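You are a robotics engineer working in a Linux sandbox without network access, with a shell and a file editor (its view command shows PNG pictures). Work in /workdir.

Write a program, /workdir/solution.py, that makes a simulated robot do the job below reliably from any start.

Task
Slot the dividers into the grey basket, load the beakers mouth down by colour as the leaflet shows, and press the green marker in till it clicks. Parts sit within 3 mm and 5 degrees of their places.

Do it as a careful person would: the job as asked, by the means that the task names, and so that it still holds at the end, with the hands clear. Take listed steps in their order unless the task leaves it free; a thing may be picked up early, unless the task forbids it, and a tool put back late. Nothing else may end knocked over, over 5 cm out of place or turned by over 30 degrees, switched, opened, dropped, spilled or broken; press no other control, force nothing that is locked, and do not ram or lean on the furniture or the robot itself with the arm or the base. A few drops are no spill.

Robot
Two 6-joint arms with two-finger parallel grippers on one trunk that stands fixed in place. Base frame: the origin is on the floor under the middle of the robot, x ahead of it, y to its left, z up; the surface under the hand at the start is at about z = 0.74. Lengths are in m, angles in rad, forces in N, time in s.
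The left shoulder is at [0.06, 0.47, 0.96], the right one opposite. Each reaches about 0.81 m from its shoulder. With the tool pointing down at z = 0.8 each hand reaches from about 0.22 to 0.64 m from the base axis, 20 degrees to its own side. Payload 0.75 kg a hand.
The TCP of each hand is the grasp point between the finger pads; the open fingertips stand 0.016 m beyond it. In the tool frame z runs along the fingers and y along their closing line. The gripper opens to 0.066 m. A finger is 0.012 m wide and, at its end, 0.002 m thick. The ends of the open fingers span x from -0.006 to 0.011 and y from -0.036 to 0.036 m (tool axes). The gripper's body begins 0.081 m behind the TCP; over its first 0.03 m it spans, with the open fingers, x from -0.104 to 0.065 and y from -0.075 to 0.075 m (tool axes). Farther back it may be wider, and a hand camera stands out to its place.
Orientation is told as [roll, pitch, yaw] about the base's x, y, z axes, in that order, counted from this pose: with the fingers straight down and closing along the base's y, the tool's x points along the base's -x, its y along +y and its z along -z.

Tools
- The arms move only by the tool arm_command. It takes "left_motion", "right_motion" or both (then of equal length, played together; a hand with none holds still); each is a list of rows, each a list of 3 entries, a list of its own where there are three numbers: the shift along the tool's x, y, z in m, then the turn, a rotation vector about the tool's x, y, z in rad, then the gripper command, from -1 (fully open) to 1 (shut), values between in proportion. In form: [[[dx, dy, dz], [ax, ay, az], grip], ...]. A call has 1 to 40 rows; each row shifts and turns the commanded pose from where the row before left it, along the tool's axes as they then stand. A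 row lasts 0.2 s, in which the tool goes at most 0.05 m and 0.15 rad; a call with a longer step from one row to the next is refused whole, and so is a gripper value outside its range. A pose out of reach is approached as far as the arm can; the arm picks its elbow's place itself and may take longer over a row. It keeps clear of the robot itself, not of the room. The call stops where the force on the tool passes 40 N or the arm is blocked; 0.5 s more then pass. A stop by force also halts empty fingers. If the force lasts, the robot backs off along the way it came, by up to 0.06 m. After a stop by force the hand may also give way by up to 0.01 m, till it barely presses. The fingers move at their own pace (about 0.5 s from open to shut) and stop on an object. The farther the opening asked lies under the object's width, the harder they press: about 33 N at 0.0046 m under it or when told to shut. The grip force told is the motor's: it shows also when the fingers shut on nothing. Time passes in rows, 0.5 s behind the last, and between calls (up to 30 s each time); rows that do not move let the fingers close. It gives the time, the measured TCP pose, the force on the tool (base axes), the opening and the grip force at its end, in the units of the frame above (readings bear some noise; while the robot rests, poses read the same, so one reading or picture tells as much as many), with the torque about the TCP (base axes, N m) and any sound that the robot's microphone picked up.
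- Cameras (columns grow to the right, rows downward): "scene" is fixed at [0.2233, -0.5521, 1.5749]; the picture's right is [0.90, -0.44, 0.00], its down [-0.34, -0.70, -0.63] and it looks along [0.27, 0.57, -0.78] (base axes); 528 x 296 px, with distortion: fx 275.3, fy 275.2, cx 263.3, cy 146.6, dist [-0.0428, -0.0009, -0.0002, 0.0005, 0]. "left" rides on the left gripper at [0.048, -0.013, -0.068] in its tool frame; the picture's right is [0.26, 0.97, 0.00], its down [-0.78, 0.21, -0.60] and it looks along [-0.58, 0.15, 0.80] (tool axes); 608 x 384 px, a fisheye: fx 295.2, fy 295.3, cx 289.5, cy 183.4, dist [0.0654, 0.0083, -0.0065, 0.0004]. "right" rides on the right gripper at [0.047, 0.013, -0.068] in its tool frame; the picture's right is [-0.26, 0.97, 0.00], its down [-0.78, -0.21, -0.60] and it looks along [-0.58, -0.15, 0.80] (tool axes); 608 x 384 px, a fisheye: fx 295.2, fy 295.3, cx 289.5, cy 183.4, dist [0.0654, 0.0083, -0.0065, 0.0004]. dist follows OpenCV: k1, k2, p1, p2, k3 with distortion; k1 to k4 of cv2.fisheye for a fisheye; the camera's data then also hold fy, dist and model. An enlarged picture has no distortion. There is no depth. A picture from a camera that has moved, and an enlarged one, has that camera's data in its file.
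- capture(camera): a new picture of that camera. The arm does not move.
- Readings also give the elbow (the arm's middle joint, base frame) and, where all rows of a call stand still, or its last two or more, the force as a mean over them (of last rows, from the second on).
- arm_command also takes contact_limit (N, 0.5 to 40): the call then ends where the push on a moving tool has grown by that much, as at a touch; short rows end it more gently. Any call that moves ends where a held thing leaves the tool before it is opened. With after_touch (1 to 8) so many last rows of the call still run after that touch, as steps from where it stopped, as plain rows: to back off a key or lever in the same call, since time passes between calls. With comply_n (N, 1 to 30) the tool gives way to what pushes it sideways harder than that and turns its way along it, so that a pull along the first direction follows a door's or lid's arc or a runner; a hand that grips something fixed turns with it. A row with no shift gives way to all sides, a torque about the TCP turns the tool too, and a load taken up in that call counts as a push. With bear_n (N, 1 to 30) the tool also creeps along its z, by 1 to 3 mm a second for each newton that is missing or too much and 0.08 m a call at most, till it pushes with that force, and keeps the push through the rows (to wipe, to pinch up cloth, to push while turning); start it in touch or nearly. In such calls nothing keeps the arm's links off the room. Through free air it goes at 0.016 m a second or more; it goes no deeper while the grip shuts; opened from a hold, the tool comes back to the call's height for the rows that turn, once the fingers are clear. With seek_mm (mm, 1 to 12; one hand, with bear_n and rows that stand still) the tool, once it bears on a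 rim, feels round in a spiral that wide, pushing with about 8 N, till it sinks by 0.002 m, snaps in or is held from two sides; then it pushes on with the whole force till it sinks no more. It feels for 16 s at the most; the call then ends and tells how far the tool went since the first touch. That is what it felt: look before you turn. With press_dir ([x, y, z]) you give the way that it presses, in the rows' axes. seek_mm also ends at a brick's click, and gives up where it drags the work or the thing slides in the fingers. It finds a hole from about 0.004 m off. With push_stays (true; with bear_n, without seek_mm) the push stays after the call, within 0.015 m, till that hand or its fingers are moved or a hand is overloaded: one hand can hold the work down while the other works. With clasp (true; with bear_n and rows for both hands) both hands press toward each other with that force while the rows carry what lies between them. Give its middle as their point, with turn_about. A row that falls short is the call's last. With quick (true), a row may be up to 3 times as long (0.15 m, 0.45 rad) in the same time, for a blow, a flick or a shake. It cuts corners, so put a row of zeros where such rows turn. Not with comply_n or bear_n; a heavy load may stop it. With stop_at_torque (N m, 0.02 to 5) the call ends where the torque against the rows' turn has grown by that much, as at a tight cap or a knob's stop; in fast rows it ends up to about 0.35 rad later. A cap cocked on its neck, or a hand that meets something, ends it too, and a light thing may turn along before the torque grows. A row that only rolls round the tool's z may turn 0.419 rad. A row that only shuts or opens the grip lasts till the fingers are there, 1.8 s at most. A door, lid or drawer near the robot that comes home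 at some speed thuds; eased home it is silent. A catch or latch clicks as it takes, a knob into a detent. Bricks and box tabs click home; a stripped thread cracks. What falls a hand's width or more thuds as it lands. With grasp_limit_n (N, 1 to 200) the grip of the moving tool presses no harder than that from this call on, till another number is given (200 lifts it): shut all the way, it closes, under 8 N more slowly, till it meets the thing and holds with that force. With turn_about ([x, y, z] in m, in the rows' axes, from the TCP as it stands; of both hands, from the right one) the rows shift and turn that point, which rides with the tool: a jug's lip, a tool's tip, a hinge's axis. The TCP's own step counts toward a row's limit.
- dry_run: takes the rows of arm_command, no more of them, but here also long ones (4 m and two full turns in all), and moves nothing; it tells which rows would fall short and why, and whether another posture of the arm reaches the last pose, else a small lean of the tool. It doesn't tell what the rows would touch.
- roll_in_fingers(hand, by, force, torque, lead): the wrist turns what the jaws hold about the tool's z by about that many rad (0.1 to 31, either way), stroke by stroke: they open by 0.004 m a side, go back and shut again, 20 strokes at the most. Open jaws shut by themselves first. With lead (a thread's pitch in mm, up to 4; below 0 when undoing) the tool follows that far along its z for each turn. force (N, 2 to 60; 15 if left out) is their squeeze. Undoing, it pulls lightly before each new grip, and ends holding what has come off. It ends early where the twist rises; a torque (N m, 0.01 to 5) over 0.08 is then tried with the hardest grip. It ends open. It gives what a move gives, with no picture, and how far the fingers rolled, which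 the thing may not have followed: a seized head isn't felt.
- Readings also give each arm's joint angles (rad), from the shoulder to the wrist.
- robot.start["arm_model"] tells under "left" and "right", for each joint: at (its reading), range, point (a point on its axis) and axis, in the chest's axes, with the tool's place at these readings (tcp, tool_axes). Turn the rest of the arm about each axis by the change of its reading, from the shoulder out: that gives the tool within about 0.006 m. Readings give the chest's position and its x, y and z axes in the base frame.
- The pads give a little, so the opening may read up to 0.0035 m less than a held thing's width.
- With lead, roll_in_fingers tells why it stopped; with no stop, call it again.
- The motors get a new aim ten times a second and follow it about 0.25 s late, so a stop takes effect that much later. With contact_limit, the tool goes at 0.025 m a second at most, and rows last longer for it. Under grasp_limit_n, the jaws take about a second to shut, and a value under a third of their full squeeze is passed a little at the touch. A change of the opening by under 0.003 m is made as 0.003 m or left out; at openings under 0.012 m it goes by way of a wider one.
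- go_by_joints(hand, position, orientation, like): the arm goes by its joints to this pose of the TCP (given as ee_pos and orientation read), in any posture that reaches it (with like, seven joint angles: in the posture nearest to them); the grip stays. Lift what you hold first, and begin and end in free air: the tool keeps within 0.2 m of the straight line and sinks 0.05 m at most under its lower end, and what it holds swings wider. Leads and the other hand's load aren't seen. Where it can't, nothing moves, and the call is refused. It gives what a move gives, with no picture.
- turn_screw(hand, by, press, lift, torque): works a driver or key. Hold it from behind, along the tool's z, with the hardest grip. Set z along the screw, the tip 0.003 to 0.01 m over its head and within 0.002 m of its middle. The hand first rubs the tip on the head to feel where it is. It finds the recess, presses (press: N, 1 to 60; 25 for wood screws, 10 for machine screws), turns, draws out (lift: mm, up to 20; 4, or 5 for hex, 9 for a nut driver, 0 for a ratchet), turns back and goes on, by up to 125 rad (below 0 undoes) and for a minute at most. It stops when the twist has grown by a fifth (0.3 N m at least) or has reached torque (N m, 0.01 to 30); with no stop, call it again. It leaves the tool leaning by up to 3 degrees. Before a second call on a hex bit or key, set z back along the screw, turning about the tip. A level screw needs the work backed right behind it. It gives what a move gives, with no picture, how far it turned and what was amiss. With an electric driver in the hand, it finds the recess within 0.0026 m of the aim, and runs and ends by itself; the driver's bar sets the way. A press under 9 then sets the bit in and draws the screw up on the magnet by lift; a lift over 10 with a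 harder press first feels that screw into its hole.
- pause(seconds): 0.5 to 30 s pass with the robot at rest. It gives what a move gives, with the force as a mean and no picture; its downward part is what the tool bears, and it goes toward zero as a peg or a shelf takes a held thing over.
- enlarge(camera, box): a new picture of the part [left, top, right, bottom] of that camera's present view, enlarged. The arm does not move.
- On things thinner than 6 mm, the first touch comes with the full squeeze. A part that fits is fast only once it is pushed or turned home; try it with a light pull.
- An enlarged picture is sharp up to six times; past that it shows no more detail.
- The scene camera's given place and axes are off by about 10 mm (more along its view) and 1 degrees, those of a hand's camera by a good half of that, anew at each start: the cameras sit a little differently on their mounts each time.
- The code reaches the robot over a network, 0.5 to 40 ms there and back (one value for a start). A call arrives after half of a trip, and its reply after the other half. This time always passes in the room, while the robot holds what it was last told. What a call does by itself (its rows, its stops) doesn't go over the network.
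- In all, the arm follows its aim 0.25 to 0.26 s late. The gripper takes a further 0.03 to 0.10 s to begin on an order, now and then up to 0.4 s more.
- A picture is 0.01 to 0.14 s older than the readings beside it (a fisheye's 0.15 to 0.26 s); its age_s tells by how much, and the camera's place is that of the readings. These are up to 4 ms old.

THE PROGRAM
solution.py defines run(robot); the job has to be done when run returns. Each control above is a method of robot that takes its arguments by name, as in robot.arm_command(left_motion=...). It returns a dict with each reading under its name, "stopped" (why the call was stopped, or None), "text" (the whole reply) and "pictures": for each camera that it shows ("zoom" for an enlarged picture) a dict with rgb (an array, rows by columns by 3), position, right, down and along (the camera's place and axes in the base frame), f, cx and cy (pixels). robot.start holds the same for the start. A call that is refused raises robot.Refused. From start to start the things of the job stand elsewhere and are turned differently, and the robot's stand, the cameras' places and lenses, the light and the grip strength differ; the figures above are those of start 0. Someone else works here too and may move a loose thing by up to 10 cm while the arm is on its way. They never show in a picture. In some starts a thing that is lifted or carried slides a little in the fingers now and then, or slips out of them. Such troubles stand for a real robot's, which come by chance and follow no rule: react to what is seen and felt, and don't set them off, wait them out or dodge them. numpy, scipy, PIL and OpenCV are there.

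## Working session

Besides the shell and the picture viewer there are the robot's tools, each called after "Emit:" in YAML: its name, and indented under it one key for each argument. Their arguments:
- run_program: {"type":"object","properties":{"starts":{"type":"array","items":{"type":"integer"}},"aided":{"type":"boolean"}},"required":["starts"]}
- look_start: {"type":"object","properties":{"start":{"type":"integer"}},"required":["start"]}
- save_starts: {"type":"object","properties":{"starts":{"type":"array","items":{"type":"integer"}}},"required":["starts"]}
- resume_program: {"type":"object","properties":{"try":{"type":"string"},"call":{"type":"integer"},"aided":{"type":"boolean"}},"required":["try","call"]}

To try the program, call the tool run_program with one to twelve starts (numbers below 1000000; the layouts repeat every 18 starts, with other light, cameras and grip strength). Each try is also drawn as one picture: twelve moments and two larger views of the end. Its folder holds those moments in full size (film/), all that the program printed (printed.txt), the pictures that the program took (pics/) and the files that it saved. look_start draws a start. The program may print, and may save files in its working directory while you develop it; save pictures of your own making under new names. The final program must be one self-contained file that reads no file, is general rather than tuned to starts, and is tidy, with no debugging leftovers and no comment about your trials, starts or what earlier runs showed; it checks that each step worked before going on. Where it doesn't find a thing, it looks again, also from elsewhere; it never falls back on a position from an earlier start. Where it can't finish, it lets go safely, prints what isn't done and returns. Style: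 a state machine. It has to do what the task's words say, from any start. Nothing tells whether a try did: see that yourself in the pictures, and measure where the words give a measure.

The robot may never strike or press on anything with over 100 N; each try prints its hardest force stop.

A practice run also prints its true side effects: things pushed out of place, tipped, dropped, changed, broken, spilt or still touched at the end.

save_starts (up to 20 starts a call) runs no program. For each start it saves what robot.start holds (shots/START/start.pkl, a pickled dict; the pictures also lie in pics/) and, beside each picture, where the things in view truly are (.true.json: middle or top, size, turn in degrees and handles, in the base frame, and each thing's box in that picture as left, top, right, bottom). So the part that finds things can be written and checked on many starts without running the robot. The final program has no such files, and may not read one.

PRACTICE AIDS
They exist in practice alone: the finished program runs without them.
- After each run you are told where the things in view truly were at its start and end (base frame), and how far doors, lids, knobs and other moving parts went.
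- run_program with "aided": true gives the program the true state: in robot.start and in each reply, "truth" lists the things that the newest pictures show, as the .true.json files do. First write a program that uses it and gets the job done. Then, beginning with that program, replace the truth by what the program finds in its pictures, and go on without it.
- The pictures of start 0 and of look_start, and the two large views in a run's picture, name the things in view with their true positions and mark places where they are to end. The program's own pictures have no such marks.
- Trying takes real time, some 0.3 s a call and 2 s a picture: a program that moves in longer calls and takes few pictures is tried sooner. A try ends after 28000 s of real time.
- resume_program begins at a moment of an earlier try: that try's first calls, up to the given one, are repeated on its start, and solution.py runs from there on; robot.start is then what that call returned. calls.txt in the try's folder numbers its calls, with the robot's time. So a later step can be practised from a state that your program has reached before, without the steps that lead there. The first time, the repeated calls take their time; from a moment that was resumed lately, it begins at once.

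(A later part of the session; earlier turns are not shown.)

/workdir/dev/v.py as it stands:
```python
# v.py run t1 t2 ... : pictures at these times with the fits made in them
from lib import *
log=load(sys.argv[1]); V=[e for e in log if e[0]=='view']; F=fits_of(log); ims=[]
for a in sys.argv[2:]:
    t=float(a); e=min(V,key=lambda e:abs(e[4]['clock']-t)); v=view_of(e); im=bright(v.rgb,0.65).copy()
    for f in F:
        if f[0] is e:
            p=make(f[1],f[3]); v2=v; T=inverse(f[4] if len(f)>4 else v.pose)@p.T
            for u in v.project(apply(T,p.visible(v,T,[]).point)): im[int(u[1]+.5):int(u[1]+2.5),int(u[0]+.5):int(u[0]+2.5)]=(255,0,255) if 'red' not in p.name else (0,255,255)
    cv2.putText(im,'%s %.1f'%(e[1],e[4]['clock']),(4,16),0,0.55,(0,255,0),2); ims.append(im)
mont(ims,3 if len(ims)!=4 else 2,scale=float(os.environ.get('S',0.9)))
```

```bash
cd /workdir && cat src/p6_scene.py
```

```text
# ----------------------------------------------------------------------------------------------
# Looking at the table
# ----------------------------------------------------------------------------------------------

SAFE_HEIGHT = 0.96
BEAKER_COLOURS = ('blue', 'yellow', 'red')

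# Ways to look at a point: the camera's distance, the hand's yaw against the point's bearing, and its tilt.
VANTAGES = np.array(list(itertools.product(np.arange(0.16, 0.5, 0.02), np.arange(-12, 13) * 0.15, np.arange(-3, 11) * 0.1)))
CALIBRATION_VANTAGES = ((0.36, 0, 0), (0.30, 0.7, 0.2), (0.27, 1.5, 0), (0.32, 0, 0.45), (0.28, -1.4, 0.1), (0.26, -0.7, 0),
                        (0.32, 0.3, 0.2), (0.32, -1.0, 0.3), (0.34, 1.1, 0.3))
SCAN_SPOTS = np.array([(x, y, TABLE + 0.04) for y in (-0.29, -0.08, 0.14, 0.34, 0.54) for x in (0.37, 0.57)])


class Scene:
    """The two arms, and what their cameras have found on the table."""

    def __init__(self, robot):
        self.sounds = []
        self.arms = self.left, self.right = [Arm(robot, side, self.sounds) for side in ('left', 'right')]
        self.basket, self.basket_home, self.stand, self.things = Basket(np.eye(4)), None, None, []
        self.front, self.trodden = None, []

    @property
    def parts(self):
        return [self.basket] + self.things + [self.stand] * (self.stand is not None)

    def named(self, name):
        return [part for part in self.things if part.name == name]

    def other(self, arm):
        return self.right if arm is self.left else self.left

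    def nearer_arm(self, point):
        return self.left if point[1] > 0 else self.right

    def is_held(self, part):
        return any(arm.load is part for arm in self.arms)

    def over_basket(self, point):
        x, y, _ = apply(inverse(self.basket.T), point)
        return abs(x) < BASKET_HALF[0] and BOSS[0, 1] * (abs(x) < BOSS[1, 0]) - BASKET_HALF[1] * (abs(x) >= BOSS[1, 0]) < y < BASKET_HALF[1]

    def in_basket(self, part):
        return part in self.things and not self.is_held(part) and self.over_basket(part.place)

    def on_stand(self, part):
        return (self.stand is not None and isinstance(part, Divider) and not self.is_held(part)
                and self.stand.clearance(part.place) < 0.005)

    def occupant(self, T, other_than=None):
        """The beaker or marker that leaves no room for a beaker at the pose T, if there is one."""
        return next((part for part in self.things if isinstance(part, Round) and part is not other_than
                     and np.linalg.norm((part.place - T[:3, 3])[:2]) < 0.03 + part.radius(0)), None)

    def inset(self, points):
        """How far points lie behind the table's front edge."""
        return apply(inverse(self.front), points)[..., 0]

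    def basket_strayed(self):
        """Whether the robot has left the basket too far from where it stood, by its body's middle or that of the whole."""
        middles = np.array([[0, 0, 0], [0, (BOSS[0, 1] + BASKET_HALF[1]) / 2, 0]])
        say('basket away', (inverse(self.basket_home) @ self.basket.T)[:2, 3] * 1e3, np.degrees(yaw_of(inverse(self.basket_home) @ self.basket.T)))
        return np.linalg.norm(apply(self.basket.T, middles) - apply(self.basket_home, middles), axis=1).max() > 0.047

    def shift_base(self, base, T):
        """Gives the basket or the stand a new pose; what it bears goes along."""
        for part in list(filter(self.in_basket if base is self.basket else self.on_stand, self.things)):
            part.T = T @ inverse(base.T) @ part.T
        base.T = T

    # -- Moving about ---------------------------------------------------------------------------

    def rise(self, arm):
        if arm.tool[2, 3] < SAFE_HEIGHT - 0.012:
            arm.hoist(arm.tool, SAFE_HEIGHT - arm.tool[2, 3], 0.016)

    def apart(self, arm, poses):
        """The room that an arm would leave to the other one at each of some poses."""
        other = self.other(arm)
        balls = arm.chain.bulk(poses)[..., None, :] - other.chain.bulk(other.tool)
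        return np.linalg.norm(balls, axis=-1).min((-1, -2)) - 0.09

    def travel(self, arm, T, height=0.0):
        """Goes to some height above the pose T, by way of the safe height unless it is nearly there."""
        goal = arm.above(T, height)
        miss = arm.miss(goal)
        if np.hypot(*miss[:2]) < 0.025 and np.linalg.norm(miss[3:]) < 0.3:
            return arm.line(goal)
        self.rise(arm)
        arm.swing(arm.above(T, max(height, SAFE_HEIGHT - T[2, 3])))
        if goal[2, 3] < SAFE_HEIGHT - 0.003:
            arm.hoist(T, height, 0.016)

    def park(self, arm):
        """Takes an arm out of the way; the other one goes first if it bars the way."""
        if np.linalg.norm(arm.miss(arm.rest)[:3]) > 0.04:
            if self.apart(arm, arm.arc(arm.rest)).min() < 0.03:
                self.travel(self.other(arm), self.other(arm).rest)
            self.travel(arm, arm.rest)

    def vantages(self, arm, target):
        """The tool's poses for all ways to look at a point, and which of them are in reach and clear of everything."""
        distance, yaw, tilt = VANTAGES.T
        x, y, _ = target - arm.chain.shoulder
        R = rot(np.outer(yaw + np.arctan2(y, x), UP)) @ rot(np.outer(tilt, [0, -1, 0])) @ TOOL_DOWN
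        sight = unit(arm.mount[:3, 2] - 0.3 * arm.mount[:3, 1])
        poses = np.tile(np.eye(4), (len(R), 1, 1))
        poses[:, :3, :3], poses[:, :3, 3] = R, target - distance[:, None] * (R @ sight) - R @ arm.mount[:3, 3]
        free = (poses[:, 2, 3] > 0.90) & (poses[:, 0, 3] < 0.6) & (self.apart(arm, poses) > 0.07)
        return poses, free & (arm.chain.slack(poses) > 0.008)

    def take_vantage(self, arm, poses, costs):
        """Goes to the best of some poses to which the way is free, and opens the fingers if they are empty."""
        if not arm.load and arm.grip > -1:
            self.rise(arm)
            arm.grip = -1.0
        for k in np.argsort(costs)[:np.isfinite(costs).sum()]:
            if self.apart(arm, arm.arc(poses[k])).min() > 0.05:
                return self.travel(arm, poses[k])
        raise Trouble(f'the {arm.side} arm has no place to look from')

    def aim(self, arm, target, distance, yaw=0.0, tilt=0.0):
        """Points the camera at a target, as nearly in the given way as can be."""
        poses, possible = self.vantages(arm, target)
        costs = (((VANTAGES - [distance, yaw, tilt]) / [0.05, 0.4, 0.2]) ** 2).sum(1)
        self.take_vantage(arm, poses, np.where(possible, costs, np.inf))

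    def aim_across(self, arm, plate, slant):
        """Points the camera at the face of an upright plate, from some angle above the level."""
        poses, possible = self.vantages(arm, plate[:3, 3])
        eyes = unit(apply(inverse(plate), (poses @ arm.mount)[:, :3, 3]))
        distance, yaw, _ = VANTAGES.T
        costs = ((eyes[:, 0] / 0.3) ** 2 + ((np.arcsin(eyes[:, 2]) - slant) / 0.15) ** 2 + ((distance - 0.28) / 0.1) ** 2
                 + 0.3 * yaw ** 2)
        self.take_vantage(arm, poses, np.where(possible, costs, np.inf))

    def look(self, arm, points=None):
        """A picture from a hand's camera with both hands masked."""
        view, other = arm.look(points), self.other(arm)
        into = inverse(view.pose) @ other.tool
        block_fingers(view, inverse(into), other.gap)
        view.block(view.outline(apply(into, np.vstack([HAND_BODY, HAND_BODY[::3] - 0.12 * UP]))))
        return view

    # -- Calibration ----------------------------------------------------------------------------

    def find_mount(self, arm):
        """Fits the camera's mount to the open fingers, against several backgrounds if need be."""
        fits = []
        arm.set_gap(OPEN_GAP)
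        for yaw, height in ((0, 0.07), (0.9, 0.03), (-0.9, 0.03), (1.8, 0.09), (-1.8, 0.09)):
            self.travel(arm, tool_pose(arm.chain.shoulder + [0.34, 0, height], yaw, 0.2))
            view = arm.look()
            view.blocked[:] = 0
            fits.append(fit_mount(view, arm.told_mount, arm.gap))
            if sum(fit.match > 0.88 for fit in fits) >= 2:
                break
        best, second = sorted(fits, key=lambda fit: -fit.match)[:2]
        say('mount', arm.side, np.array([f.match for f in fits]))
        if best.match < 0.6:
            raise Trouble(f'the {arm.side} camera does not show its fingers')
        arm.mount = arm.finger_mount = inverse(between(best.T, second.T, 0.5 * (second.match > 0.8)))

    def search_basket(self, arm):
        """Looks for the basket round its last pose; gives the view that shows it and the fit."""
        for x, y, yaw in ((0, 0, 0), (0, 0.1, 0.5), (0, -0.1, -0.5), (0.08, 0, -0.9), (-0.1, 0, 0.9)):
            self.aim(arm, self.basket.place + [x, y, 0], 0.38, yaw)
            view = self.look(arm)
            fit = self.hunt_basket(view)
            if Basket.good(fit):
                return view, fit
        raise Trouble('the basket is not to be seen')

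    def hunt_basket(self, view):
        """Fits the basket, with what it holds, wherever a view shows it; it is taken to be less than half turned round."""
        before, fits = self.basket.T, []
        for T in [before] + Basket.candidates(view):
            self.shift_base(self.basket, T if (inverse(before) @ T)[0, 0] > 0 else T @ HALF_TURN)
            T, load = inverse(view.pose) @ self.basket.T, list(filter(self.in_basket, self.things))
            fits += [self.basket.fit(view, T, load, 0.024, 0.05), self.basket.fit_by_grid(view, T)]
        fit = best_fit(fit for fit in fits if fit.count >= Basket.least_count)
        if 0.45 < fit.match < 0.75:
            self.shift_base(self.basket, view.pose @ fit.T)
            closer = self.look(view.arm, self.basket.corners(0.01))
            fit = best_fit([fit, self.basket.fit(closer, fit.T, list(filter(self.in_basket, self.things)), 0.008)])
        self.shift_base(self.basket, before)
        say('hunt basket', '%.2f %d' % (fit.match, fit.count), ['%.2f %d' % (fit.match, fit.count) for fit in fits])
        return fit

    def calibrate_arm(self, arm, calibration, count):
        """Views the basket from several postures; gives the evidence that its boss is where it is thought to be."""
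        evidence, missed = [], 0
        for vantage in CALIBRATION_VANTAGES:
            self.basket.T = calibration.basket
            self.aim(arm, self.basket.place, *vantage)
            view = self.look(arm)
            fit = self.basket.fit(view, inverse(view.pose) @ self.basket.T, [], *calibration.doubt(view))
            if fit.match < 0.78:
                fit = best_fit([fit, self.hunt_basket(view)])
            say('calibrate', arm.side, '%.2f %d surprise %.1f' % (fit.match, fit.count, calibration.surprise(view, fit)))
            if Basket.good(fit) and calibration.surprise(view, fit) < 8:
                calibration.add(view, fit)
                evidence.append(self.basket.boss_evidence(view, fit.T, []))
            else:
                missed += 1
            if len(evidence) == count:
                self.park(arm)
                return sum(evidence)
            if missed == 3:
                break
        raise Trouble(f'the {arm.side} arm could not be calibrated on the basket')

    def calibrate(self):
        """Calibrates both arms on the basket, which must stay where it is meanwhile."""
        self.basket = Basket(flat_pose(0.46, 0.08, 0))
        for arm in self.arms:
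            self.park(arm)
        for arm in self.arms:
            if arm.finger_mount is arm.told_mount:
                self.find_mount(arm)
        view, fit = self.search_basket(self.left)
        calibration = Calibration(self.arms, view.pose @ fit.T)
        calibration.add(view, fit)
        evidence = sum(self.calibrate_arm(arm, calibration, count) for arm, count in ((self.left, 6), (self.right, 6), (self.left, 1)))
        if abs(evidence) < 1:
            raise Trouble('the basket\'s boss is not to be seen')
        self.basket_home = calibration.basket if evidence > 0 else calibration.basket @ HALF_TURN
        self.basket = Basket(self.basket_home)
        self.basket.body += self.basket.boss

    def find_front(self):
        """Finds the table's front edge; failing that, the table is trusted no nearer than the basket stands."""
        lines = np.array([flat_pose(x, 0, yaw) for x in np.arange(0.1, 0.4, 0.004) for yaw in np.arange(-20, 21) * 0.01])
        lengths = np.zeros(len(lines))
        for looks, (yaw, arm) in enumerate(itertools.product((0.6, 0.0, -0.6), self.arms), 1):
            side = np.sign(arm.chain.shoulder[1])
            self.park(self.other(arm))
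            self.aim(arm, np.array([0.29, 0.06 + 0.14 * side, TABLE]), 0.36, side * yaw)
            lengths += brink_lengths(self.look(arm), lines)
            say('front', lines[lengths.argmax(), 0, 3], yaw_of(lines[lengths.argmax()]), lengths.max())
            if looks > 1 and lengths.max() > 0.4:
                self.front = lines[lengths.argmax()]
                return
        self.front = flat_pose(self.basket.corners()[:, 0].min(), 0, 0)

    # -- Keeping track --------------------------------------------------------------------------

    def sight_basket(self, view, trust=1.0):
        """Fits the basket near its pose, and then takes the basket's word for the view's pose.

        The basket's pose takes up the share trust of a small difference; a large one needs a full view.
        """
        start = inverse(view.pose) @ self.basket.T
        fit = self.basket.fit(view, start, self.parts, 0.003, 0.004)
        say('  basket', view.arm.side, '%.2f %d' % (fit.match, fit.count), pose_vector(inverse(start) @ fit.T) * 1e3)
        if fit.count and fit.match < 0.72:
            closer = self.look(view.arm, self.basket.corners())
            near, far = (self.basket.fit(closer, start, self.parts, doubt, 0.004) for doubt in (0.003, 0.02))
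            fit = far if far.match > near.match + 0.12 else near
            say('  basket', view.arm.side, '%.2f %d' % (fit.match, fit.count), pose_vector(inverse(start) @ fit.T) * 1e3, 'closer')
        T = levelled(view.pose @ fit.T)
        moved = np.linalg.norm(apply(T, self.basket.rim) - apply(self.basket.T, self.basket.rim), axis=1).max() > 0.005
        if fit.count * (fit.match - 0.5) < 12 or (moved and not Basket.good(fit)):
            return False
        self.shift_base(self.basket, T if moved else between(self.basket.T, T, trust))
        view.pose, view.height_doubt = self.basket.T @ inverse(fit.T), 0.0007
        return True

    def find_basket(self, arm):
        """Finds the basket again with a free hand, wherever it has got to."""
        self.park(self.other(arm))
        self.aim(arm, self.basket.place, 0.32)
        view = self.look(arm)
        if not self.sight_basket(view):
            view, fit = self.search_basket(arm)
            T = levelled(view.pose @ fit.T)
            self.basket_home = T @ inverse(self.basket.T) @ self.basket_home
            self.shift_base(self.basket, T)
            self.sight_basket(view)
        return view

    def stand_has_moved(self, view):
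        """Whether a view misses the stand's outline where it should show enough of it."""
        fit = self.stand.locate(view, self.parts, 0.004)[1]
        say('  stand %.2f %d' % (fit.match, fit.count), pose_vector(inverse(self.stand.T) @ view.pose @ fit.T) * 1e3)
        return fit.match < 0.45 and len(self.stand.visible(view, fit.T, self.parts)) >= 12

    def sight(self, view, part, reach=0.006, lenience=0.0):
        """Fits a part that rests near its pose, and tells whether it is there."""
        before = part.T
        if part.toppled:
            fit = part.refine(view, inverse(view.pose) @ before, self.parts, [0.002] * 3 + [0.02, 0.02, 0.005], reach)
            part.T = view.pose @ fit.T
        else:
            T, fit = part.locate(view, self.parts, reach, *part.play, view.height_doubt)
            part.T = flat_pose(*apply(T, part.pinch)[:2], yaw_of(T), before[2, 3])
        there = part.good(fit, lenience) and part.coloured(view, self.parts)[1] > 0.6
        say('  sight', part.name, '%.2f %d' % (fit.match, fit.count), np.array(part.coloured(view, self.parts)), pose_vector(inverse(before) @ part.T) * 1e3, there)
        note('part', part.name, before, part.T, view.pose)
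        if not there:
            part.T = before
        return there

    def sight_load(self, view, arm, free):
        """Fits the part in a hand, and corrects the hold by those of its shifts and turns that the view is trusted with."""
        part = arm.load
        T, fit = part.locate_held(view, self.parts, 0.0006)
        seen = arm.camera @ fit.T if view.arm is arm else T
        change = pose_vector(about(-part.pinch, inverse(part.T) @ seen))
        say('  held', view.arm.side, '%.2f %d' % (fit.match, fit.count), change * 1e3)
        note('part', part.name, part.T, T, view.pose)
        if part.good(fit):
            arm.bear(part, part.T @ about(part.pinch, small_pose(change * free)))
        return part.good(fit)

    def review(self, view):
        """Forgets the beakers and the marker where a view shows that they are gone, and takes in those that are new."""
        for part in list(self.things):
            if isinstance(part, Round) and not self.is_held(part) and not part.fixed and view.overlooks(part.place):
                seen, share = part.coloured(view, self.parts)
                if seen > 0.6 and share < 0.6 and not self.sight(view, part, 0.012):
                    say('gone', part.name, part.place * 1e3)
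                    self.things.remove(part)
        found = [Beaker(colour, T) for colour in BEAKER_COLOURS for T in Beaker(colour, np.eye(4)).candidates(view, TABLE, 4)]
        if not self.named('green marker'):
            marker = Marker(self.basket.T @ shift(SOCKET + MARKER_STROKE * UP))
            if self.sight_in_socket(view, marker) is not None:
                self.things.append(marker)
            else:
                found += map(Marker, marker.candidates(view, TABLE + BLOCK_HEIGHT, 2))
        for part in sorted(found, key=lambda part: np.linalg.norm(part.place - view.pose[:3, 3])):
            known = self.named(part.name)
            if not view.overlooks(part.place) or any(other.clearance(part.place + part.middle) < 0.01 for other in known):
                continue
            if self.over_basket(part.place):
                part.T = shift(FLOOR * UP) @ part.T
            if self.sight(view, part, 0.012):
                self.take_in(part)

    def take_in(self, part):
        """Notes a part that has been found; what was thought to be in its place is not."""
        say('found', part.name, part.place * 1e3)
        self.trodden.append(part.place)
        self.things = [other for other in self.things if self.is_held(other) or self.in_basket(other)
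                       or other.clearance(apply(part.T, part.middle)) > 0.008] + [part]

    def examine(self, beaker, arm):
        """Measures a beaker from above, from several places if need be, and forgets it if it is not there."""
        for arm, yaw in ((arm, 0), (self.other(arm), 0), (arm, 0.8)):
            self.park(self.other(arm))
            self.aim(arm, apply(beaker.T, beaker.middle), 0.26, yaw, -0.2)
            view = self.look(arm)
            if self.in_basket(beaker) and not self.sight_basket(view, 0.5):
                view = self.find_basket(arm)
                continue
            self.review(view)
            if beaker not in self.things or self.sight(view, beaker):
                return view
        self.things.remove(beaker)
        return view

    def sight_in_socket(self, view, marker):
        """How the marker is shifted and turned from its seat, about its middle, or None if a view does not show it there."""
        seat = inverse(view.pose) @ self.basket.T @ shift(SOCKET)
        fits = [marker.refine(view, seat @ shift(height * UP), self.parts, [0.0006, 0.0006, 0.004, 0.04, 0.04, 0.02], 0.003)
                for height in (0, MARKER_STROKE)]
        fit = best_fit(fits)
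        T = about(-marker.middle, inverse(seat) @ fit.T)
        say('  socket %.2f %d' % (fit.match, fit.count), T[:3, 3] * 1e3, np.degrees(T[:2, 2]))
        note('part', marker.name, view.pose @ fit.T, view.pose @ fit.T, view.pose)
        return T if marker.good(fit) and np.hypot(*T[:2, 3]) < 0.004 else None

    def forget_stand(self):
        self.things, self.stand = [part for part in self.things if not self.on_stand(part)], None

    def read_stand(self, arm, near):
        """Looks at the stand from above, and at which divider is in which of its clips."""
        self.park(self.other(arm))
        for yaw in (0, 0.8, -0.8):
            self.aim(arm, near, 0.36, yaw, -0.2)
            view = self.look(arm)
            stand, match = Stand.find(view)
            say('read stand %.2f' % match, stand and [part.colour for part in stand.stock(view)])
            if match > 0.84:
                self.forget_stand()
                self.stand, stock = stand, stand.stock(view)
                self.things += [part for part in stock if part.colour == 'black'
                                or part.good(part.locate(view, stock, 0.002, *part.play)[1])]
            if not stand or not self.lacks_dividers():
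                return
            near = stand.place

    def lacks_dividers(self):
        return any('divider' in name for name in self.lacking())

    def lacking(self):
        """The names of the parts of which too few are known."""
        names = [seat.name for seat in SEATS]
        return [name for name in dict.fromkeys(names) if len(self.named(name)) < names.count(name)]

    def study_stray(self, view, colour):
        """If a view shows a stray patch of a colour, looks at it from three sides and takes in the beaker that fits it."""
        beaker, sights = Beaker(colour, np.eye(4)), []
        patch = beaker.stray_patch(view, self.parts)
        if patch is None:
            return
        near = view.ground(patch.mean(0), TABLE + RIM / 2)
        arm = self.nearer_arm(near)
        self.park(self.other(arm))
        for yaw in (1.1, 0, -1.1):
            self.aim(arm, near, 0.28, yaw)
            view = self.look(arm)
            patch = beaker.stray_patch(view, self.parts)
            if patch is not None and np.linalg.norm(view.ground(patch.mean(0), near[2]) - near) < 0.08:
                sights.append((view, patch))
        if len(sights) < 2:
            return
        beaker.T, match = beaker.locate_fallen(sights, self.parts)
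        say('stray', colour, '%.2f lean %.2f' % (match, lean_of(beaker.T)), apply(beaker.T, beaker.middle) * 1e3)
        note('part', beaker.name, beaker.T, beaker.T, sights[-1][0].pose)
        if not beaker.toppled:
            beaker.T = levelled(beaker.T, TABLE + FLOOR * self.over_basket(beaker.place))
        if match > 0.6 and (beaker.toppled or self.sight(sights[1][0], beaker)):
            self.take_in(beaker)

    def scan(self, near, yaw):
        """Looks over the table, beginning near a point, until all parts are found. Later scans also heed fallen beakers."""
        spots, stand_read, again = list(SCAN_SPOTS), False, bool(self.trodden)
        if again:
            spots.append(near)
        while spots and self.lacking():
            near = spots.pop(np.argmin([np.linalg.norm(spot - near) for spot in spots]))
            arm = self.nearer_arm(near)
            self.park(self.other(arm))
            self.aim(arm, near, 0.36, yaw)
            view = self.look(arm)
            for colour in BEAKER_COLOURS:
                if again and colour + ' beaker' in self.lacking():
                    self.study_stray(view, colour)
            self.review(view)
            if self.lacks_dividers() and not stand_read:
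                stand, match = Stand.find(view)
                say('stand %.2f' % match)
                if match > 0.6:
                    self.read_stand(self.left, stand.place)
                    stand_read = self.stand is not None
```

```bash
cd /workdir && cat src/p3_parts.py
```

```text
# ----------------------------------------------------------------------------------------------
# The parts
# ----------------------------------------------------------------------------------------------

def boxes_hide(boxes, points, eye):
    """Which points have one of the boxes between them and the eye."""
    hidden = np.zeros(len(points), bool)
    way = eye - points + 1e-12
    for low, high in boxes:
        a, b = (low + 3e-4 - points) / way, (high - 3e-4 - points) / way
        near, far = np.minimum(a, b).max(1), np.maximum(a, b).min(1)
        hidden |= (near < far) & (far > 0) & (near < 1)
    return hidden


def box_distance(box, points):
    return np.max(np.maximum(box[0] - points, points - box[1]), -1)


class Part:
    """A thing on the table: its pose T in the base frame, its looks and the room that it takes."""

    faint, enough, spacing, colour = 0.025, 0.2, 0, None
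    unfinished = fixed = toppled = False
    settings = 0
    least_match, least_count, overreach = 0.6, 60, 0.003

    def __init__(self, name, T):
        self.name, self.T = name, T

    place = property(lambda self: self.T[:3, 3])

    @classmethod
    def good(cls, fit, lenience=0.0):
        return fit.match > cls.least_match - lenience and fit.count >= cls.least_count

    def corners(self, margin=0.0):
        """Corners of a box round the part, in the base frame."""
        boxes = np.array(self.boxes)
        return apply(self.T, box_corners([boxes[:, 0].min(0) - margin, boxes[:, 1].max(0) + margin]))

    def image(self, view):
        return view.grey

    def hides(self, points, eye):
        return boxes_hide(self.boxes, points, eye)

    def clearance(self, points):
        """How far points of the base frame stay from the part."""
        local = apply(inverse(self.T), points)
        return np.min([box_distance(box, local) for box in self.boxes], 0)

    def visible(self, view, T, others, edges=None):
        """The edges that a view shows if the part's pose in the camera's frame is T."""
        eye = inverse(T)[:3, 3]
        edges = self.edges(eye) if edges is None else edges
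        edges = edges[((unit(eye - edges.point) * edges.face).sum(1) > 0.08) | ~edges.face.any(1)]
        edges = edges[view.usable(view.project(apply(T, edges.point)))]
        if self.spacing:
            placed = edges.moved(T)
            length = np.linalg.norm(view.project(placed.point + self.spacing * placed.along) - view.project(placed.point), axis=1)
            edges = edges[(edges.point @ [711.3, 1013.7, 1309.1]) % 1 < length / 2.5]
        for other in others:
            if other is not self:
                into = inverse(other.T) @ view.pose
                edges = edges[~self.lost_to(other, edges.moved(into @ T), into[:3, 3])]
        return edges

    def lost_to(self, other, edges, eye):
        """Which edges, given in another part's frame, that part hides, or lies behind in the same colour."""
        lost = other.hides(edges.point, eye)
        if self.colour and other.colour == self.colour:
            lost |= other.hides(edges.point, edges.point + 3 * (edges.point - eye))
        return lost

    def probe(self, view, others, points):
        """The pixels of those of some points on the part that a view shows."""
        points = apply(self.T, points)
        for other in others:
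            if other is not self:
                points = points[~other.hides(apply(inverse(other.T), points), (inverse(other.T) @ view.pose)[:3, 3])]
        uv = view.pixels_of(points)
        return uv[view.usable(uv)]

    def scale(self, view, T):
        """Pixels a metre at the part."""
        return view.focal[0] / np.linalg.norm(apply(T, self.middle))

    def refine(self, view, T, others, sigma, doubt=0.002):
        """Fits the part near the pose T in the camera's frame."""
        least = max(1.2, view.focal[0] / 500)
        spans = np.geomspace(np.clip(doubt * self.scale(view, T), 2 * least, 25), least, 5)
        return fit_edges(view, lambda T: self.visible(view, T, others), T, sigma, spans, self.image(view),
                         self.faint, self.enough)

    def search(self, view, T, others, moves, step, count=1):
        """The best of the poses T @ move, which lie about a step apart."""
        edges = self.visible(view, T, others)
        if len(edges) < 8:
            return [T]
        blur = np.clip(0.6 * step * self.scale(view, T), 1, 8)
        scores = search_edges(view, edges[::1 + len(edges) // 400], T, moves, blur, self.image(view), self.enough)
        return [T @ move for move in best_apart(moves, scores, count, 4 * step)]

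    def locate(self, view, others, reach, swing=0.0, lean=0.004, lift=0.0007):
        """Fits the part as it stands, within some reach and turn of its pose. Gives its pose and the fit."""
        T, step = inverse(view.pose) @ self.T, max(0.0012, reach / 10)
        moves = level_moves(reach, step, swing, step / 0.1)
        fits = [self.refine(view, start, others, [0.003, 0.003, lift, lean, 0.004, 0.02], 1.5 * step)
                for start in [T] + self.search(view, T, others, moves, step, 2)]
        fit = max(fits, key=lambda fit: fit.match + 0.02 * (fit is fits[0]))
        return view.pose @ fit.T, fit

    def locate_held(self, view, others, across):
        """Fits the part as it may have slid and turned between the pads; across is the doubt along their closing line."""
        T, ticks, to_pinch = inverse(view.pose) @ self.T, np.arange(-7, 8), np.eye(6)
        to_pinch[:3, 3:] = np.cross(np.eye(3), self.pinch).T
        prior = to_pinch.T @ sureness(0.005, across, 0.005, 0.008, 0.08, 0.003) @ to_pinch
        fits = [self.refine(view, T, others, prior, 0.0025)]
        for step, tip_step in ((0.0018, self.tip_step), (0.003, 2.5 * self.tip_step)):
            moves = np.array([shift(step * x, 0, step * z) @ about(self.pinch, pose(rot([0, tip_step * tip, 0])))
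                              for x, z, tip in itertools.product(ticks, ticks, ticks)])
            fits += [self.refine(view, start, others, prior, 1.4 * step) for start in self.search(view, T, others, moves, step, 2)]
            fit = max(fits, key=lambda fit: fit.match + 0.03 * (fit is fits[0]))
            if fit.match > self.least_match + 0.1:
                break
        return view.pose @ fit.T, fit

    def share(self, view, T, others, edges=None):
        """How many edges a view could show of the part at the pose T, and the share that it does show."""
        edges = self.visible(view, T, others, edges)
        if not len(edges):
            return 0, 0.0
        uv, normal, signed = edge_frames(view, edges, T)
        near = max(1, view.focal[0] / 400)
        offset, strength = find_steps(self.image(view), uv, normal, signed, 2 * near, self.enough)
        return len(edges), np.mean((np.abs(offset) < near) & (strength > 1.5 * self.faint))


class Basket(Part):
    """The body's edges leave out the boss, so that they fit from both ends."""

    middle, width, opening, squeeze = RIM / 2 * UP, WALL, 0.024, 200
    least_match, least_count, marked = 0.66, 100, False
    rim = box_corners([[*-BASKET_HALF, RIM], [*BASKET_HALF, RIM]])[::2]

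    def __init__(self, T):
        super().__init__('basket', T)
        self.body, self.boss, self.boxes = Edges(), Edges(), [BOSS]
        for i, j in itertools.product(range(-6, 7), repeat=2):
            self.body.rectangle([*(GRID_PITCH * [i, j]), FLOOR], [GRID_HOLE[0] / 2, 0, 0], [0, GRID_HOLE[1] / 2, 0],
                                1, UP, 1, 0.2)
        for axis, sign in itertools.product((0, 1), (-1, 1)):
            self._add_wall(axis, sign * np.eye(3)[axis], np.eye(3)[1 - axis])
        self.boss.arc(SOCKET_RADIUS, 0, np.arange(16) * np.pi / 8, 1)
        self.boss = self.boss.moved(shift(SOCKET))
        (x, y0, _), (_, y1, _) = BOSS
        for a, b in (((x, y0 + 0.003), (x, y1 - 0.003)), ((-x, y0 + 0.003), (-x, y1 - 0.003)),
                     ((x + 0.003, y0), (-x - 0.003, y0))):
            self.boss.line([*a, RIM], [*b, RIM], 0.003)

    def _add_wall(self, axis, out, along):
        outer, half, pitch = BASKET_HALF[axis], BASKET_HALF[1 - axis], CELL_PITCH[1 - axis]
        inner, top = outer - WALL, RIM * UP
        for a, b in ((-half, -0.016), (0.016, half)) if axis else ((-half, half),):
            self.body.line(out * outer + along * a + top, out * outer + along * b + top, 0.005)
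        self.body.line(out * inner - along * (half - WALL) + top, out * inner + along * (half - WALL) + top, 0.005)
        for cell, k in itertools.product((-1, 1) if axis else (-1, 0, 1), (-1, 0, 1)):
            for depth, face in ((inner, -out), (outer, out)):
                self.body.rectangle(out * depth + along * (cell * pitch + k * 0.014) + 0.0273 * UP,
                                    along * 0.004, 0.0133 * UP, 0.009, face, weight=0.6)
        for groove, k in itertools.product((-0.5, 0.5), (-0.0077, -0.0027, 0.0027, 0.0077)):
            foot = out * (inner - 0.005) + along * (groove * pitch + k)
            self.body.line(foot + 0.01 * UP, foot + 0.045 * UP, 0.009, -out, weight=0.6)
        corners = np.array([out * inner - along * half, out * outer + along * half + top])
        self.boxes.append(np.array([corners.min(0), corners.max(0)]))

    def edges(self, eye):
        return self.body[~self.hides(self.body.point, eye)]

    def fit(self, view, T, others, doubt=0.003, tilt=0.01):
        """Fits the basket near the pose T in the camera's frame, which may be off by doubt and tilt."""
        def shape(T):
            edges = self.visible(view, T, others)
            return edges[view.colours.vivid[tuple(np.int32(view.project(apply(T, edges.point)) + 0.5).T[::-1])] < 0.5]

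        def outline(T):
            edges = shape(T)
            return edges[edges.weight >= 1]

        edges = outline(T) if doubt > 0.012 else shape(T)
        if len(edges) < 30:
            return Fit(T)
        scale, step = self.scale(view, T), max(0.0015, doubt / 8)
        moves = level_moves(doubt, step, min(4 * doubt, 0.1), step / 0.11)
        scores = search_edges(view, edges[::1 + len(edges) // 400], T, moves, max(1.0, 0.6 * step * scale))
        sigma = [doubt + 0.002] * 3 + [tilt, tilt, tilt + 2 * doubt]
        fits = []
        for move in best_apart(moves, scores, 1 if doubt < 0.005 else 3, 0.006):
            start = T @ move
            if tilt > 0.02:
                start = fit_edges(view, outline, start, sigma, np.array([7, 5, 3, 2]) * 0.001 * scale, enough=0.4).T
            fits.append(fit_edges(view, shape, start, sigma, (max(2.5, 0.0025 * scale), 2.5, 1.5, 1.2)))
        best = best_fit(fits)
        if doubt > 0.007 and best.match > 0.4:
            for step in ((1, 0), (-1, 0), (0, 1), (0, -1)):
                fits.append(fit_edges(view, shape, best.T @ shift(*(GRID_PITCH * step), 0), sigma, (2.5, 1.5, 1.2)))
        return best_fit(fits)

    def fit_by_grid(self, view, T):
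        """Fits the empty basket from a very rough pose: locks on to the floor's grid outwards from one spot, and
        then finds by the walls which of its holes is which.
        """
        on_floor = np.abs(self.body.point[:, 2] - FLOOR) < 0.001
        edges = self.visible(view, T, [], self.body[on_floor & ~self.hides(self.body.point, inverse(T)[:3, 3])])
        if len(edges) < 100:
            return Fit(T)
        spot = edges.point.mean(0)
        radii = np.linalg.norm(edges.point - spot, axis=1)
        moves = np.array([about(spot, move) for move in level_moves(0.0075, 0.0015, 0.25, 0.05)])
        T = T @ moves[search_edges(view, edges[radii < 0.035], T, moves, 1.0).argmax()]
        for radius in (0.035, 0.05, 0.07, 0.1):
            T = fit_edges(view, lambda T: edges[radii < radius], T, [0.01] * 3 + [0.05] * 3, (2.5, 2)).T
        moves = np.array([shift(*(GRID_PITCH * step), 0) for step in itertools.product(range(-4, 5), repeat=2)])
        walls = self.visible(view, T, [])
        scores = search_edges(view, walls[walls.point[:, 2] > FLOOR + 0.001], T, moves, 1.5)
        fits = [fit_edges(view, lambda T: self.visible(view, T, []), T @ move, [0.005] * 3 + [0.03] * 3, (3, 2.5, 1.5, 1.2))
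                for move in best_apart(moves, scores, 3, 0.001)]
        return best_fit(fits)

    def boss_evidence(self, view, T, others):
        """Above zero if the boss is at the end where the pose T has it, below zero if at the other."""
        seen = [self.share(view, T @ way, others, self.boss) for way in (np.eye(4), HALF_TURN)]
        here, there = ((share - 0.45) * count / len(self.boss) for count, share in seen)
        return here - there

    @staticmethod
    def candidates(view):
        """Rough poses of patches that have the basket's size and colour."""
        colours = view.colours
        like = np.clip(np.minimum((-colours.level - 0.12) / 0.15, colours.cold / 0.06), 0, 1)
        like = np.where(colours.vivid > 0.5, 0.5, like * (colours.level > -1.5))
        plan = Plan(view, TABLE + RIM / 2, (0.15, -0.40), (0.85, 0.55))

        def square(x, y):
            size = np.maximum(np.abs(x), np.abs(y))
            return (size < 0.115) - 1.5 * ((size > 0.125) & (size < 0.15))

        spots = plan.match(plan.of(np.float32(like - 0.4)), square, 0.21, np.arange(18) * np.pi / 36, 2, 0.06, 0.1)
        return [flat_pose(x, y, yaw + quarter) for x, y, yaw in spots for quarter in (0, np.pi / 2)]


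class Stand(Part):
    """The wooden board whose clips hold the dividers along its x."""

    middle, faint, enough = np.zeros(3), 0.012, 0.05

    def __init__(self, T):
        super().__init__('stand', T)
        self.boxes = [np.array([[*-STAND_HALF, 0], [*STAND_HALF, STAND_FLOOR]])]

    def image(self, view):
        return np.maximum(view.colours.excess['yellow'], 0)

    def edges(self, eye):
        edges = Edges()
        edges.rectangle([0, 0, 0], [STAND_HALF[0], 0, 0], [0, STAND_HALF[1], 0], 0.004, (0, 0, 0), -1)
        edges.rows[:, 2] = STAND_FLOOR * (((eye - edges.point) * edges.bright).sum(1) > 0)
        return edges

    def lost_to(self, other, edges, eye):
        """The outline is also lost where the board shows as a mere sliver."""
        return other.hides(edges.point, eye) | other.hides(edges.point + 0.006 * edges.bright, eye)

    def stock(self, view):
        """The dividers that the clips seem to hold, going by their colour."""
        slots, found = [self.T @ shift(0, k * STAND_PITCH, STAND_FLOOR) for k in (-1.5, -0.5, 0.5, 1.5)], []
        for T in sorted(slots, key=lambda T: np.linalg.norm(T[:3, 3] - view.pose[:3, 3])):
            for divider in (Divider(colour, T) for colour in DIVIDER_LENGTH):
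                seen, share = divider.coloured(view, found)
                if seen > 0.3 and share > 0.75:
                    found.append(divider)
        return found

    @classmethod
    def find(cls, view):
        """The stand that fits a view best together with its dividers, and the share of its edges that match."""
        best, highest = (None, 0.0), 12
        for rough, quarter in itertools.product(cls.candidates(view), (0, np.pi / 2)):
            stand = cls(rough @ turn(quarter))
            for start in stand.search(view, inverse(view.pose) @ stand.T, [], level_moves(0.03, 0.003, 0.09, 0.03), 0.003, 3):
                stand = cls(levelled(view.pose @ start))
                stand.T = levelled(stand.locate(view, [], 0.002)[0])
                stand.T = levelled(stand.locate(view, stand.stock(view), 0.008, 0.02)[0])
                stock = stand.stock(view)
                T, fit = stand.locate(view, stock, 0.002)
                merit = fit.match * np.sqrt(fit.count) * (2 + sum(divider.colour == 'black' for divider in stock))
                if merit > highest:
                    best, highest = (cls(levelled(T)), fit.match), merit
        return best

    @staticmethod
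    def candidates(view):
        """Rough poses of patches that have the board's size and colour."""
        yellow = view.colours.strength['yellow']
        plan = Plan(view, TABLE + STAND_FLOOR, (0.15, -0.10), (0.95, 0.85))

        def board(x, y):
            beyond = np.maximum(np.abs(x) - STAND_HALF[0], np.abs(y) - STAND_HALF[1])
            return (beyond < 0) - 2.0 * ((beyond > 0.003) & (beyond < 0.025))

        wood = plan.of(np.float32((yellow > 0.2) & (yellow < 0.7))) + 0.2 * ~plan.seen
        return [flat_pose(*found) for found in plan.match(wood, board, 0.17, np.arange(45) * np.pi / 45, 2, 0.05, 0.15)]


class Divider(Part):
    """A plate with nine windows and two slots, which open upwards in a black one and downwards in a white one."""

    middle, spacing = DIVIDER_HEIGHT / 2 * UP, 0.0015
    pinch, width, opening, squeeze, tip_step = 0.035 * UP, DIVIDER_THICKNESS, 0.026, 200, 0.02
    turns, tilts = np.array([0, np.pi]), np.arange(-8, 15) * 0.05
    least_match, play = 0.42, (0.012, 0.04)

    def __init__(self, colour, T):
        super().__init__(colour + ' divider', T)
        self.colour, self.half = colour, DIVIDER_LENGTH[colour] / 2
        pitch, height, thick = DIVIDER_PITCH[colour], DIVIDER_HEIGHT, DIVIDER_THICKNESS / 2
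        self.boxes = [np.array([[-self.half, -thick, 0], [self.half, thick, height]])]
        self.feet = np.array([[-self.half, 0, 0], [self.half, 0, 0]])
        self.windows = np.array([cell * pitch + k * 0.016 for cell in (-1, 0, 1) for k in (-1, 0, 1)])
        self.sides = Edges()
        for x in self.windows:
            self.sides.rectangle([x, 0, 0.022], [0.0045, 0, 0], 0.01 * UP, self.spacing, (0, 0, 0), -1, 0.6)
        slotted, plain, out = (height, 0, UP) if colour == 'black' else (0, height, -UP)
        self.sides.line([0.003 - self.half, 0, plain], [self.half - 0.003, 0, plain], self.spacing, bright=-out)
        self.sides.line([0.006 - pitch / 2, 0, slotted], [pitch / 2 - 0.006, 0, slotted], self.spacing, bright=out)
        for sign in (-1, 1):
            way = np.array([sign, 0, 0])
            self.sides.line(way * (pitch / 2 + 0.006) + slotted * UP, way * (self.half - 0.003) + slotted * UP, self.spacing,
                            bright=out)
            self.sides.line(way * self.half + 0.003 * UP, way * self.half + (height - 0.003) * UP, self.spacing, bright=way)
            for wall in (-1, 1):
                foot = way * (pitch / 2 + wall * 0.0027) + slotted * UP
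                self.sides.line(foot - 0.006 * out, foot - 0.021 * out, self.spacing, bright=-wall * way, weight=0.6)

    def image(self, view):
        return view.grey if self.colour == 'black' else np.ascontiguousarray(view.log_rgb[..., 2])

    def coloured(self, view, others):
        """How much of the plate's upper band a view could show, and the share of that which has its colour."""
        band = np.linspace([0.004 - self.half, 0, 0.040], [self.half - 0.004, 0, 0.040], 100)
        uv = self.probe(view, others, band)
        level, yellow = lookup(view.colours.level, uv), lookup(view.colours.strength['yellow'], uv)
        right = level < -0.75 if self.colour == 'black' else (level > -0.6) & (yellow < 0.22)
        return len(uv) / len(band), right.mean() if len(uv) else 0.0

    def edges(self, eye):
        """Outlines, which lie on the far face where a rim looks at the eye, and the creases before those."""
        sides = self.sides
        near = np.array([0, np.sign(eye[1]) * DIVIDER_THICKNESS / 2, 0])
        sight = eye - sides.point
        facing = (sight * sides.bright).sum(1)
        depth = DIVIDER_THICKNESS * np.abs(sight) / (abs(eye[1]) + 1e-6)
        outer = (np.abs(sides.point[:, 0]) > self.half - 1e-4) | (np.abs(sides.point[:, 2] - 0.022) > 0.0219)
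        through = outer | ((depth[:, 0] < 0.0045) & (depth[:, 2] < 0.008))
        wide = np.abs(facing) / np.linalg.norm(sight, axis=1) ** 2 > 2
        outline, crease = Edges(), Edges()
        outline.add(sides.point + np.where(facing > 0, -1, 1)[:, None] * near, sides.along,
                    sides.bright * (through & (self.colour == 'black'))[:, None], sides.weight)
        crease.add(sides.point + near, sides.along, weight=sides.weight / 2)
        return outline[through | (facing <= 0)] + crease[(facing > 0) & wide]


class Round(Part):
    """A solid of revolution, told from its background by its colour.

    Of its profile, pairs of radius and height, every second piece is a plain cone.
    """

    faint, enough, tip_step, creases_within = 0.013, 0.1, 0.04, 0.0
    turns, tilts = np.arange(32) * np.pi / 16, np.arange(19) * 0.05
    least_match, least_count, play = 0.65, 30, (0.0, 0.004)

    def __init__(self, name, colour, T, profile):
        super().__init__(name, T)
        self.colour, self.profile = colour, np.array(profile)
        self.height = self.profile[-1, 1]
        self.middle = self.height / 2 * UP
        self.boxes = [np.array([[-1, -1, 0], [1, 1, 0]]) * self.radius(0) + np.outer([0, self.height], UP)]
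        self.width = 2 * self.radius(self.pinch[2])

    def radius(self, z):
        return np.interp(z, self.profile[:, 1], self.profile[:, 0])

    def image(self, view):
        return np.maximum(view.colours.excess[self.colour], -0.02)

    def edges(self, eye):
        """The outline, where a piece of the surface that faces the eye meets one that does not; from near, also creases."""
        bearing, spread = np.arctan2(eye[1], eye[0]), np.hypot(eye[0], eye[1]) + 1e-9
        corners = np.vstack([[0, 0], self.profile, [0, self.height]])
        normals = unit(np.diff(corners, axis=0))[:, ::-1] * [1, -1]
        bias = (normals * ([0, eye[2]] - corners[:-1])).sum(1)
        angles = (np.arange(96) + 0.5) * np.pi / 48
        facing = (np.outer(normals[:, 0] * spread, np.cos(angles)) + bias[:, None]) / np.linalg.norm(eye)
        edges = Edges()
        for k, (radius, z) in enumerate(self.profile):
            edges.arc(radius, z, bearing + angles[facing[k] * facing[k + 1] < 0], -1)
            if np.linalg.norm(eye) < self.creases_within:
                edges.arc(radius, z, bearing + angles[facing[k:k + 2].min(0) > 0.15], 0, 0.3)
        for k in range(1, len(self.profile), 2):
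            cosine = -bias[k] / (normals[k, 0] * spread)
            for out in heading(bearing + np.arccos(cosine) * np.array([1, -1])) if abs(cosine) < 1 else ():
                edges.line(*(radius * out + z * UP for radius, z in corners[k:k + 2]), corners[1, 0] / 12, bright=-out)
        return edges

    def coloured(self, view, others):
        """How much of the part's top (or middle, if it lies) a view could show, and the share of that which has its colour."""
        ring = self.radius(self.height) * heading(np.arange(12) * np.pi / 6)
        top = np.vstack([0.3 * ring, 0.7 * ring]) + (self.middle if self.toppled else self.height * UP)
        uv = self.probe(view, others, top)
        return len(uv) / len(top), lookup(np.float32(view.colours.mask(self.colour)), uv).mean() if len(uv) else 0.0

    def hides(self, points, eye):
        way = eye - points
        nearest = -(points[:, :2] * way[:, :2]).sum(1) / ((way[:, :2] ** 2).sum(1) + 1e-12)
        ends = (np.array([[0], [self.height]]) - points[:, 2]) / (way[:, 2] + 1e-12)
        first, last = np.maximum(ends.min(0), 0), np.minimum(ends.max(0), 1)
        closest = points + way * np.clip(nearest, first, last)[:, None]
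        return (first < last) & (np.hypot(*closest.T[:2]) < self.radius(closest[:, 2]) + 0.002)

    def clearance(self, points):
        x, y, z = np.moveaxis(apply(inverse(self.T), points), -1, 0)
        return np.maximum(np.hypot(x, y) - self.radius(z), np.maximum(z - self.height, -z))

    def candidates(self, view, floor, count):
        """Rough poses at which the part could stand on a floor, going by colour alone."""
        own = np.float32(view.colours.mask(self.colour))
        covered = np.maximum(own, 0.8 * np.float32(view.colours.vivid > 0.6))
        score = 1.0
        for z, image in ((self.height, own), (self.height / 2, covered), (0, covered)):
            plan = Plan(view, floor + z, step=self.radius(self.height) / 7)
            size = 2 * round(0.9 * self.radius(z) / plan.step) + 1
            disc = np.float32(cv2.getStructuringElement(cv2.MORPH_ELLIPSE, (size, size)))
            unseen = np.float32(~plan.seen) * (0.5 if z == self.height else 0.7)
            score = score * cv2.filter2D(plan.of(image) + unseen, -1, disc / disc.sum())
        score *= cv2.blur(plan.of(own), (4 * size,) * 2) < 0.55 * cv2.blur(np.float32(plan.seen), (4 * size,) * 2)
        return [flat_pose(x, y, 0, floor) for x, y in plan.peaks(score, count, 1.2 * self.radius(self.height), 0.45)]


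class Beaker(Round):
    """A beaker stands mouth down, unless it has fallen."""

    pinch, squeeze, feet, overreach = 0.072 * UP, 20, np.zeros((1, 3)), 0.012
    rings = np.vstack([radius * heading(np.arange(12) * np.pi / 6) + z * UP for radius, z in BEAKER_PROFILE[:4]])
    on_its_side = shift(0.0262 * UP) @ pose(rot([0, -1.622, 0])) @ shift(-0.044 * UP)

    def __init__(self, colour, T):
        super().__init__(colour + ' beaker', colour, T, BEAKER_PROFILE)

    toppled = property(lambda self: lean_of(self.T) > 0.12)
    opening = property(lambda self: OPEN_GAP if self.toppled else 0.062)

    def stray_patch(self, view, others):
        """The pixels of the largest patch of the beaker's colour that none of the others accounts for, or None."""
        mask = np.uint8(view.colours.mask(self.colour) & (view.blocked == 0))
        for other in others:
            if other.name == self.name:
                mask[cv2.dilate(view.outline(apply(inverse(view.pose) @ other.T, self.rings)), np.ones((7, 7))) > 0] = 0
        count, labels = cv2.connectedComponents(cv2.morphologyEx(mask, cv2.MORPH_OPEN, np.ones((5, 5))))
        best, largest = None, self.width ** 2 / 3
        for label in range(1, count):
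            uv = np.argwhere(labels == label)[:, ::-1]
            spot = view.ground(uv.mean(0), TABLE + RIM / 2)
            area = len(uv) * (np.linalg.norm(spot - view.pose[:3, 3]) / view.focal[0]) ** 2
            if view.overlooks(spot) and area > largest:
                best, largest = uv, area
        return best

    def misfits(self, view, patch, poses, others):
        """At each of some poses, the share of a patch that the beaker misses plus that of the beaker which lacks colour."""
        into, eye = np.linalg.inv(poses), view.pose[:3, 3]
        behind = apply_each(into, apply(view.pose, view.rays(patch[::1 + len(patch) // 80])))
        covered = self.hides(behind.reshape(-1, 3), np.repeat(apply_each(into, [eye])[:, 0], behind.shape[1], 0))
        points = apply_each(poses, self.rings * [0.93, 0.93, 0.96] + 0.002 * UP).reshape(-1, 3)
        uv = view.pixels_of(points)
        bare = view.usable(uv) & (lookup(np.float32(view.colours.mask(self.colour)), uv) < 0.5)
        for other in others:
            bare[bare] = ~other.hides(apply(inverse(other.T), points[bare]), apply(inverse(other.T), eye))
        return (~covered).reshape(len(poses), -1).mean(1) + bare.reshape(len(poses), -1).mean(1)

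    def locate_fallen(self, sights, others):
        """Fits the beaker, however it lies, to patches in several views. Gives its pose and the share of edges matched."""
        rays = [unit(view.rays(patch).mean(0)) @ view.pose[:3, :3].T for view, patch in sights]
        across = np.eye(3) - np.einsum('ki,kj->kij', rays, rays)
        centre = np.linalg.solve(across.sum(0), sum(A @ view.pose[:3, 3] for A, (view, _) in zip(across, sights)))
        near = [other for other in others if other.clearance(centre) < 0.15]
        random, poses = np.random.default_rng(0), shift(centre - self.middle)[None]
        for way, angle in ((0.008, 2), (0.007, 0.3), (0.004, 0.15), (0.002, 0.08), (0.001, 0.04)):
            steps = random.normal(size=(1500, 6)) * [way, way, way, angle, angle, 0]
            poses = np.resize(poses, (len(steps), 4, 4)) @ about(self.middle, small_pose(steps))
            poses = poses[np.argsort(sum(self.misfits(view, patch, poses, near) for view, patch in sights))[:40]]
        say('  misfit', [self.misfits(view, patch, poses[:1], near)[0] for view, patch in sights])
        results = []
        for T in poses[0], poses[0] @ about(self.middle, pose(rot([np.pi, 0, 0]))):
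            fits = []
            for doubt, (view, _) in itertools.product((0.005, 0.002), sights):
                prior = sureness(0.008, 0.008, 0.008, 0.15, 0.15, 0.01) + sum(fit.information for fit in fits[-2:]) / 9
                fits.append(self.refine(view, inverse(view.pose) @ T, others, prior, doubt))
                T = view.pose @ fits[-1].T
            results.append((T, np.mean([fit.match for fit in fits[-len(sights):]])))
        say('  fallen', [(round(match, 2), round(lean_of(T), 2)) for T, match in results])
        return max(results, key=lambda result: result[1])


class Marker(Round):
    pinch, opening, squeeze, tilts = 0.0105 * UP, 0.028, 200, np.arange(-13, 16) * 0.05
    feet, unfinished, creases_within, least_match = np.array([-PIN_LENGTH * UP]), True, 0.15, 0.6

    def __init__(self, T):
        super().__init__('green marker', 'green', T, CAP_PROFILE)
```

```bash
cd /workdir/dev && S=1.2 python3 v.py 035_start82 180.5 2>&1 | tail -3
```

```text
(no output)
```

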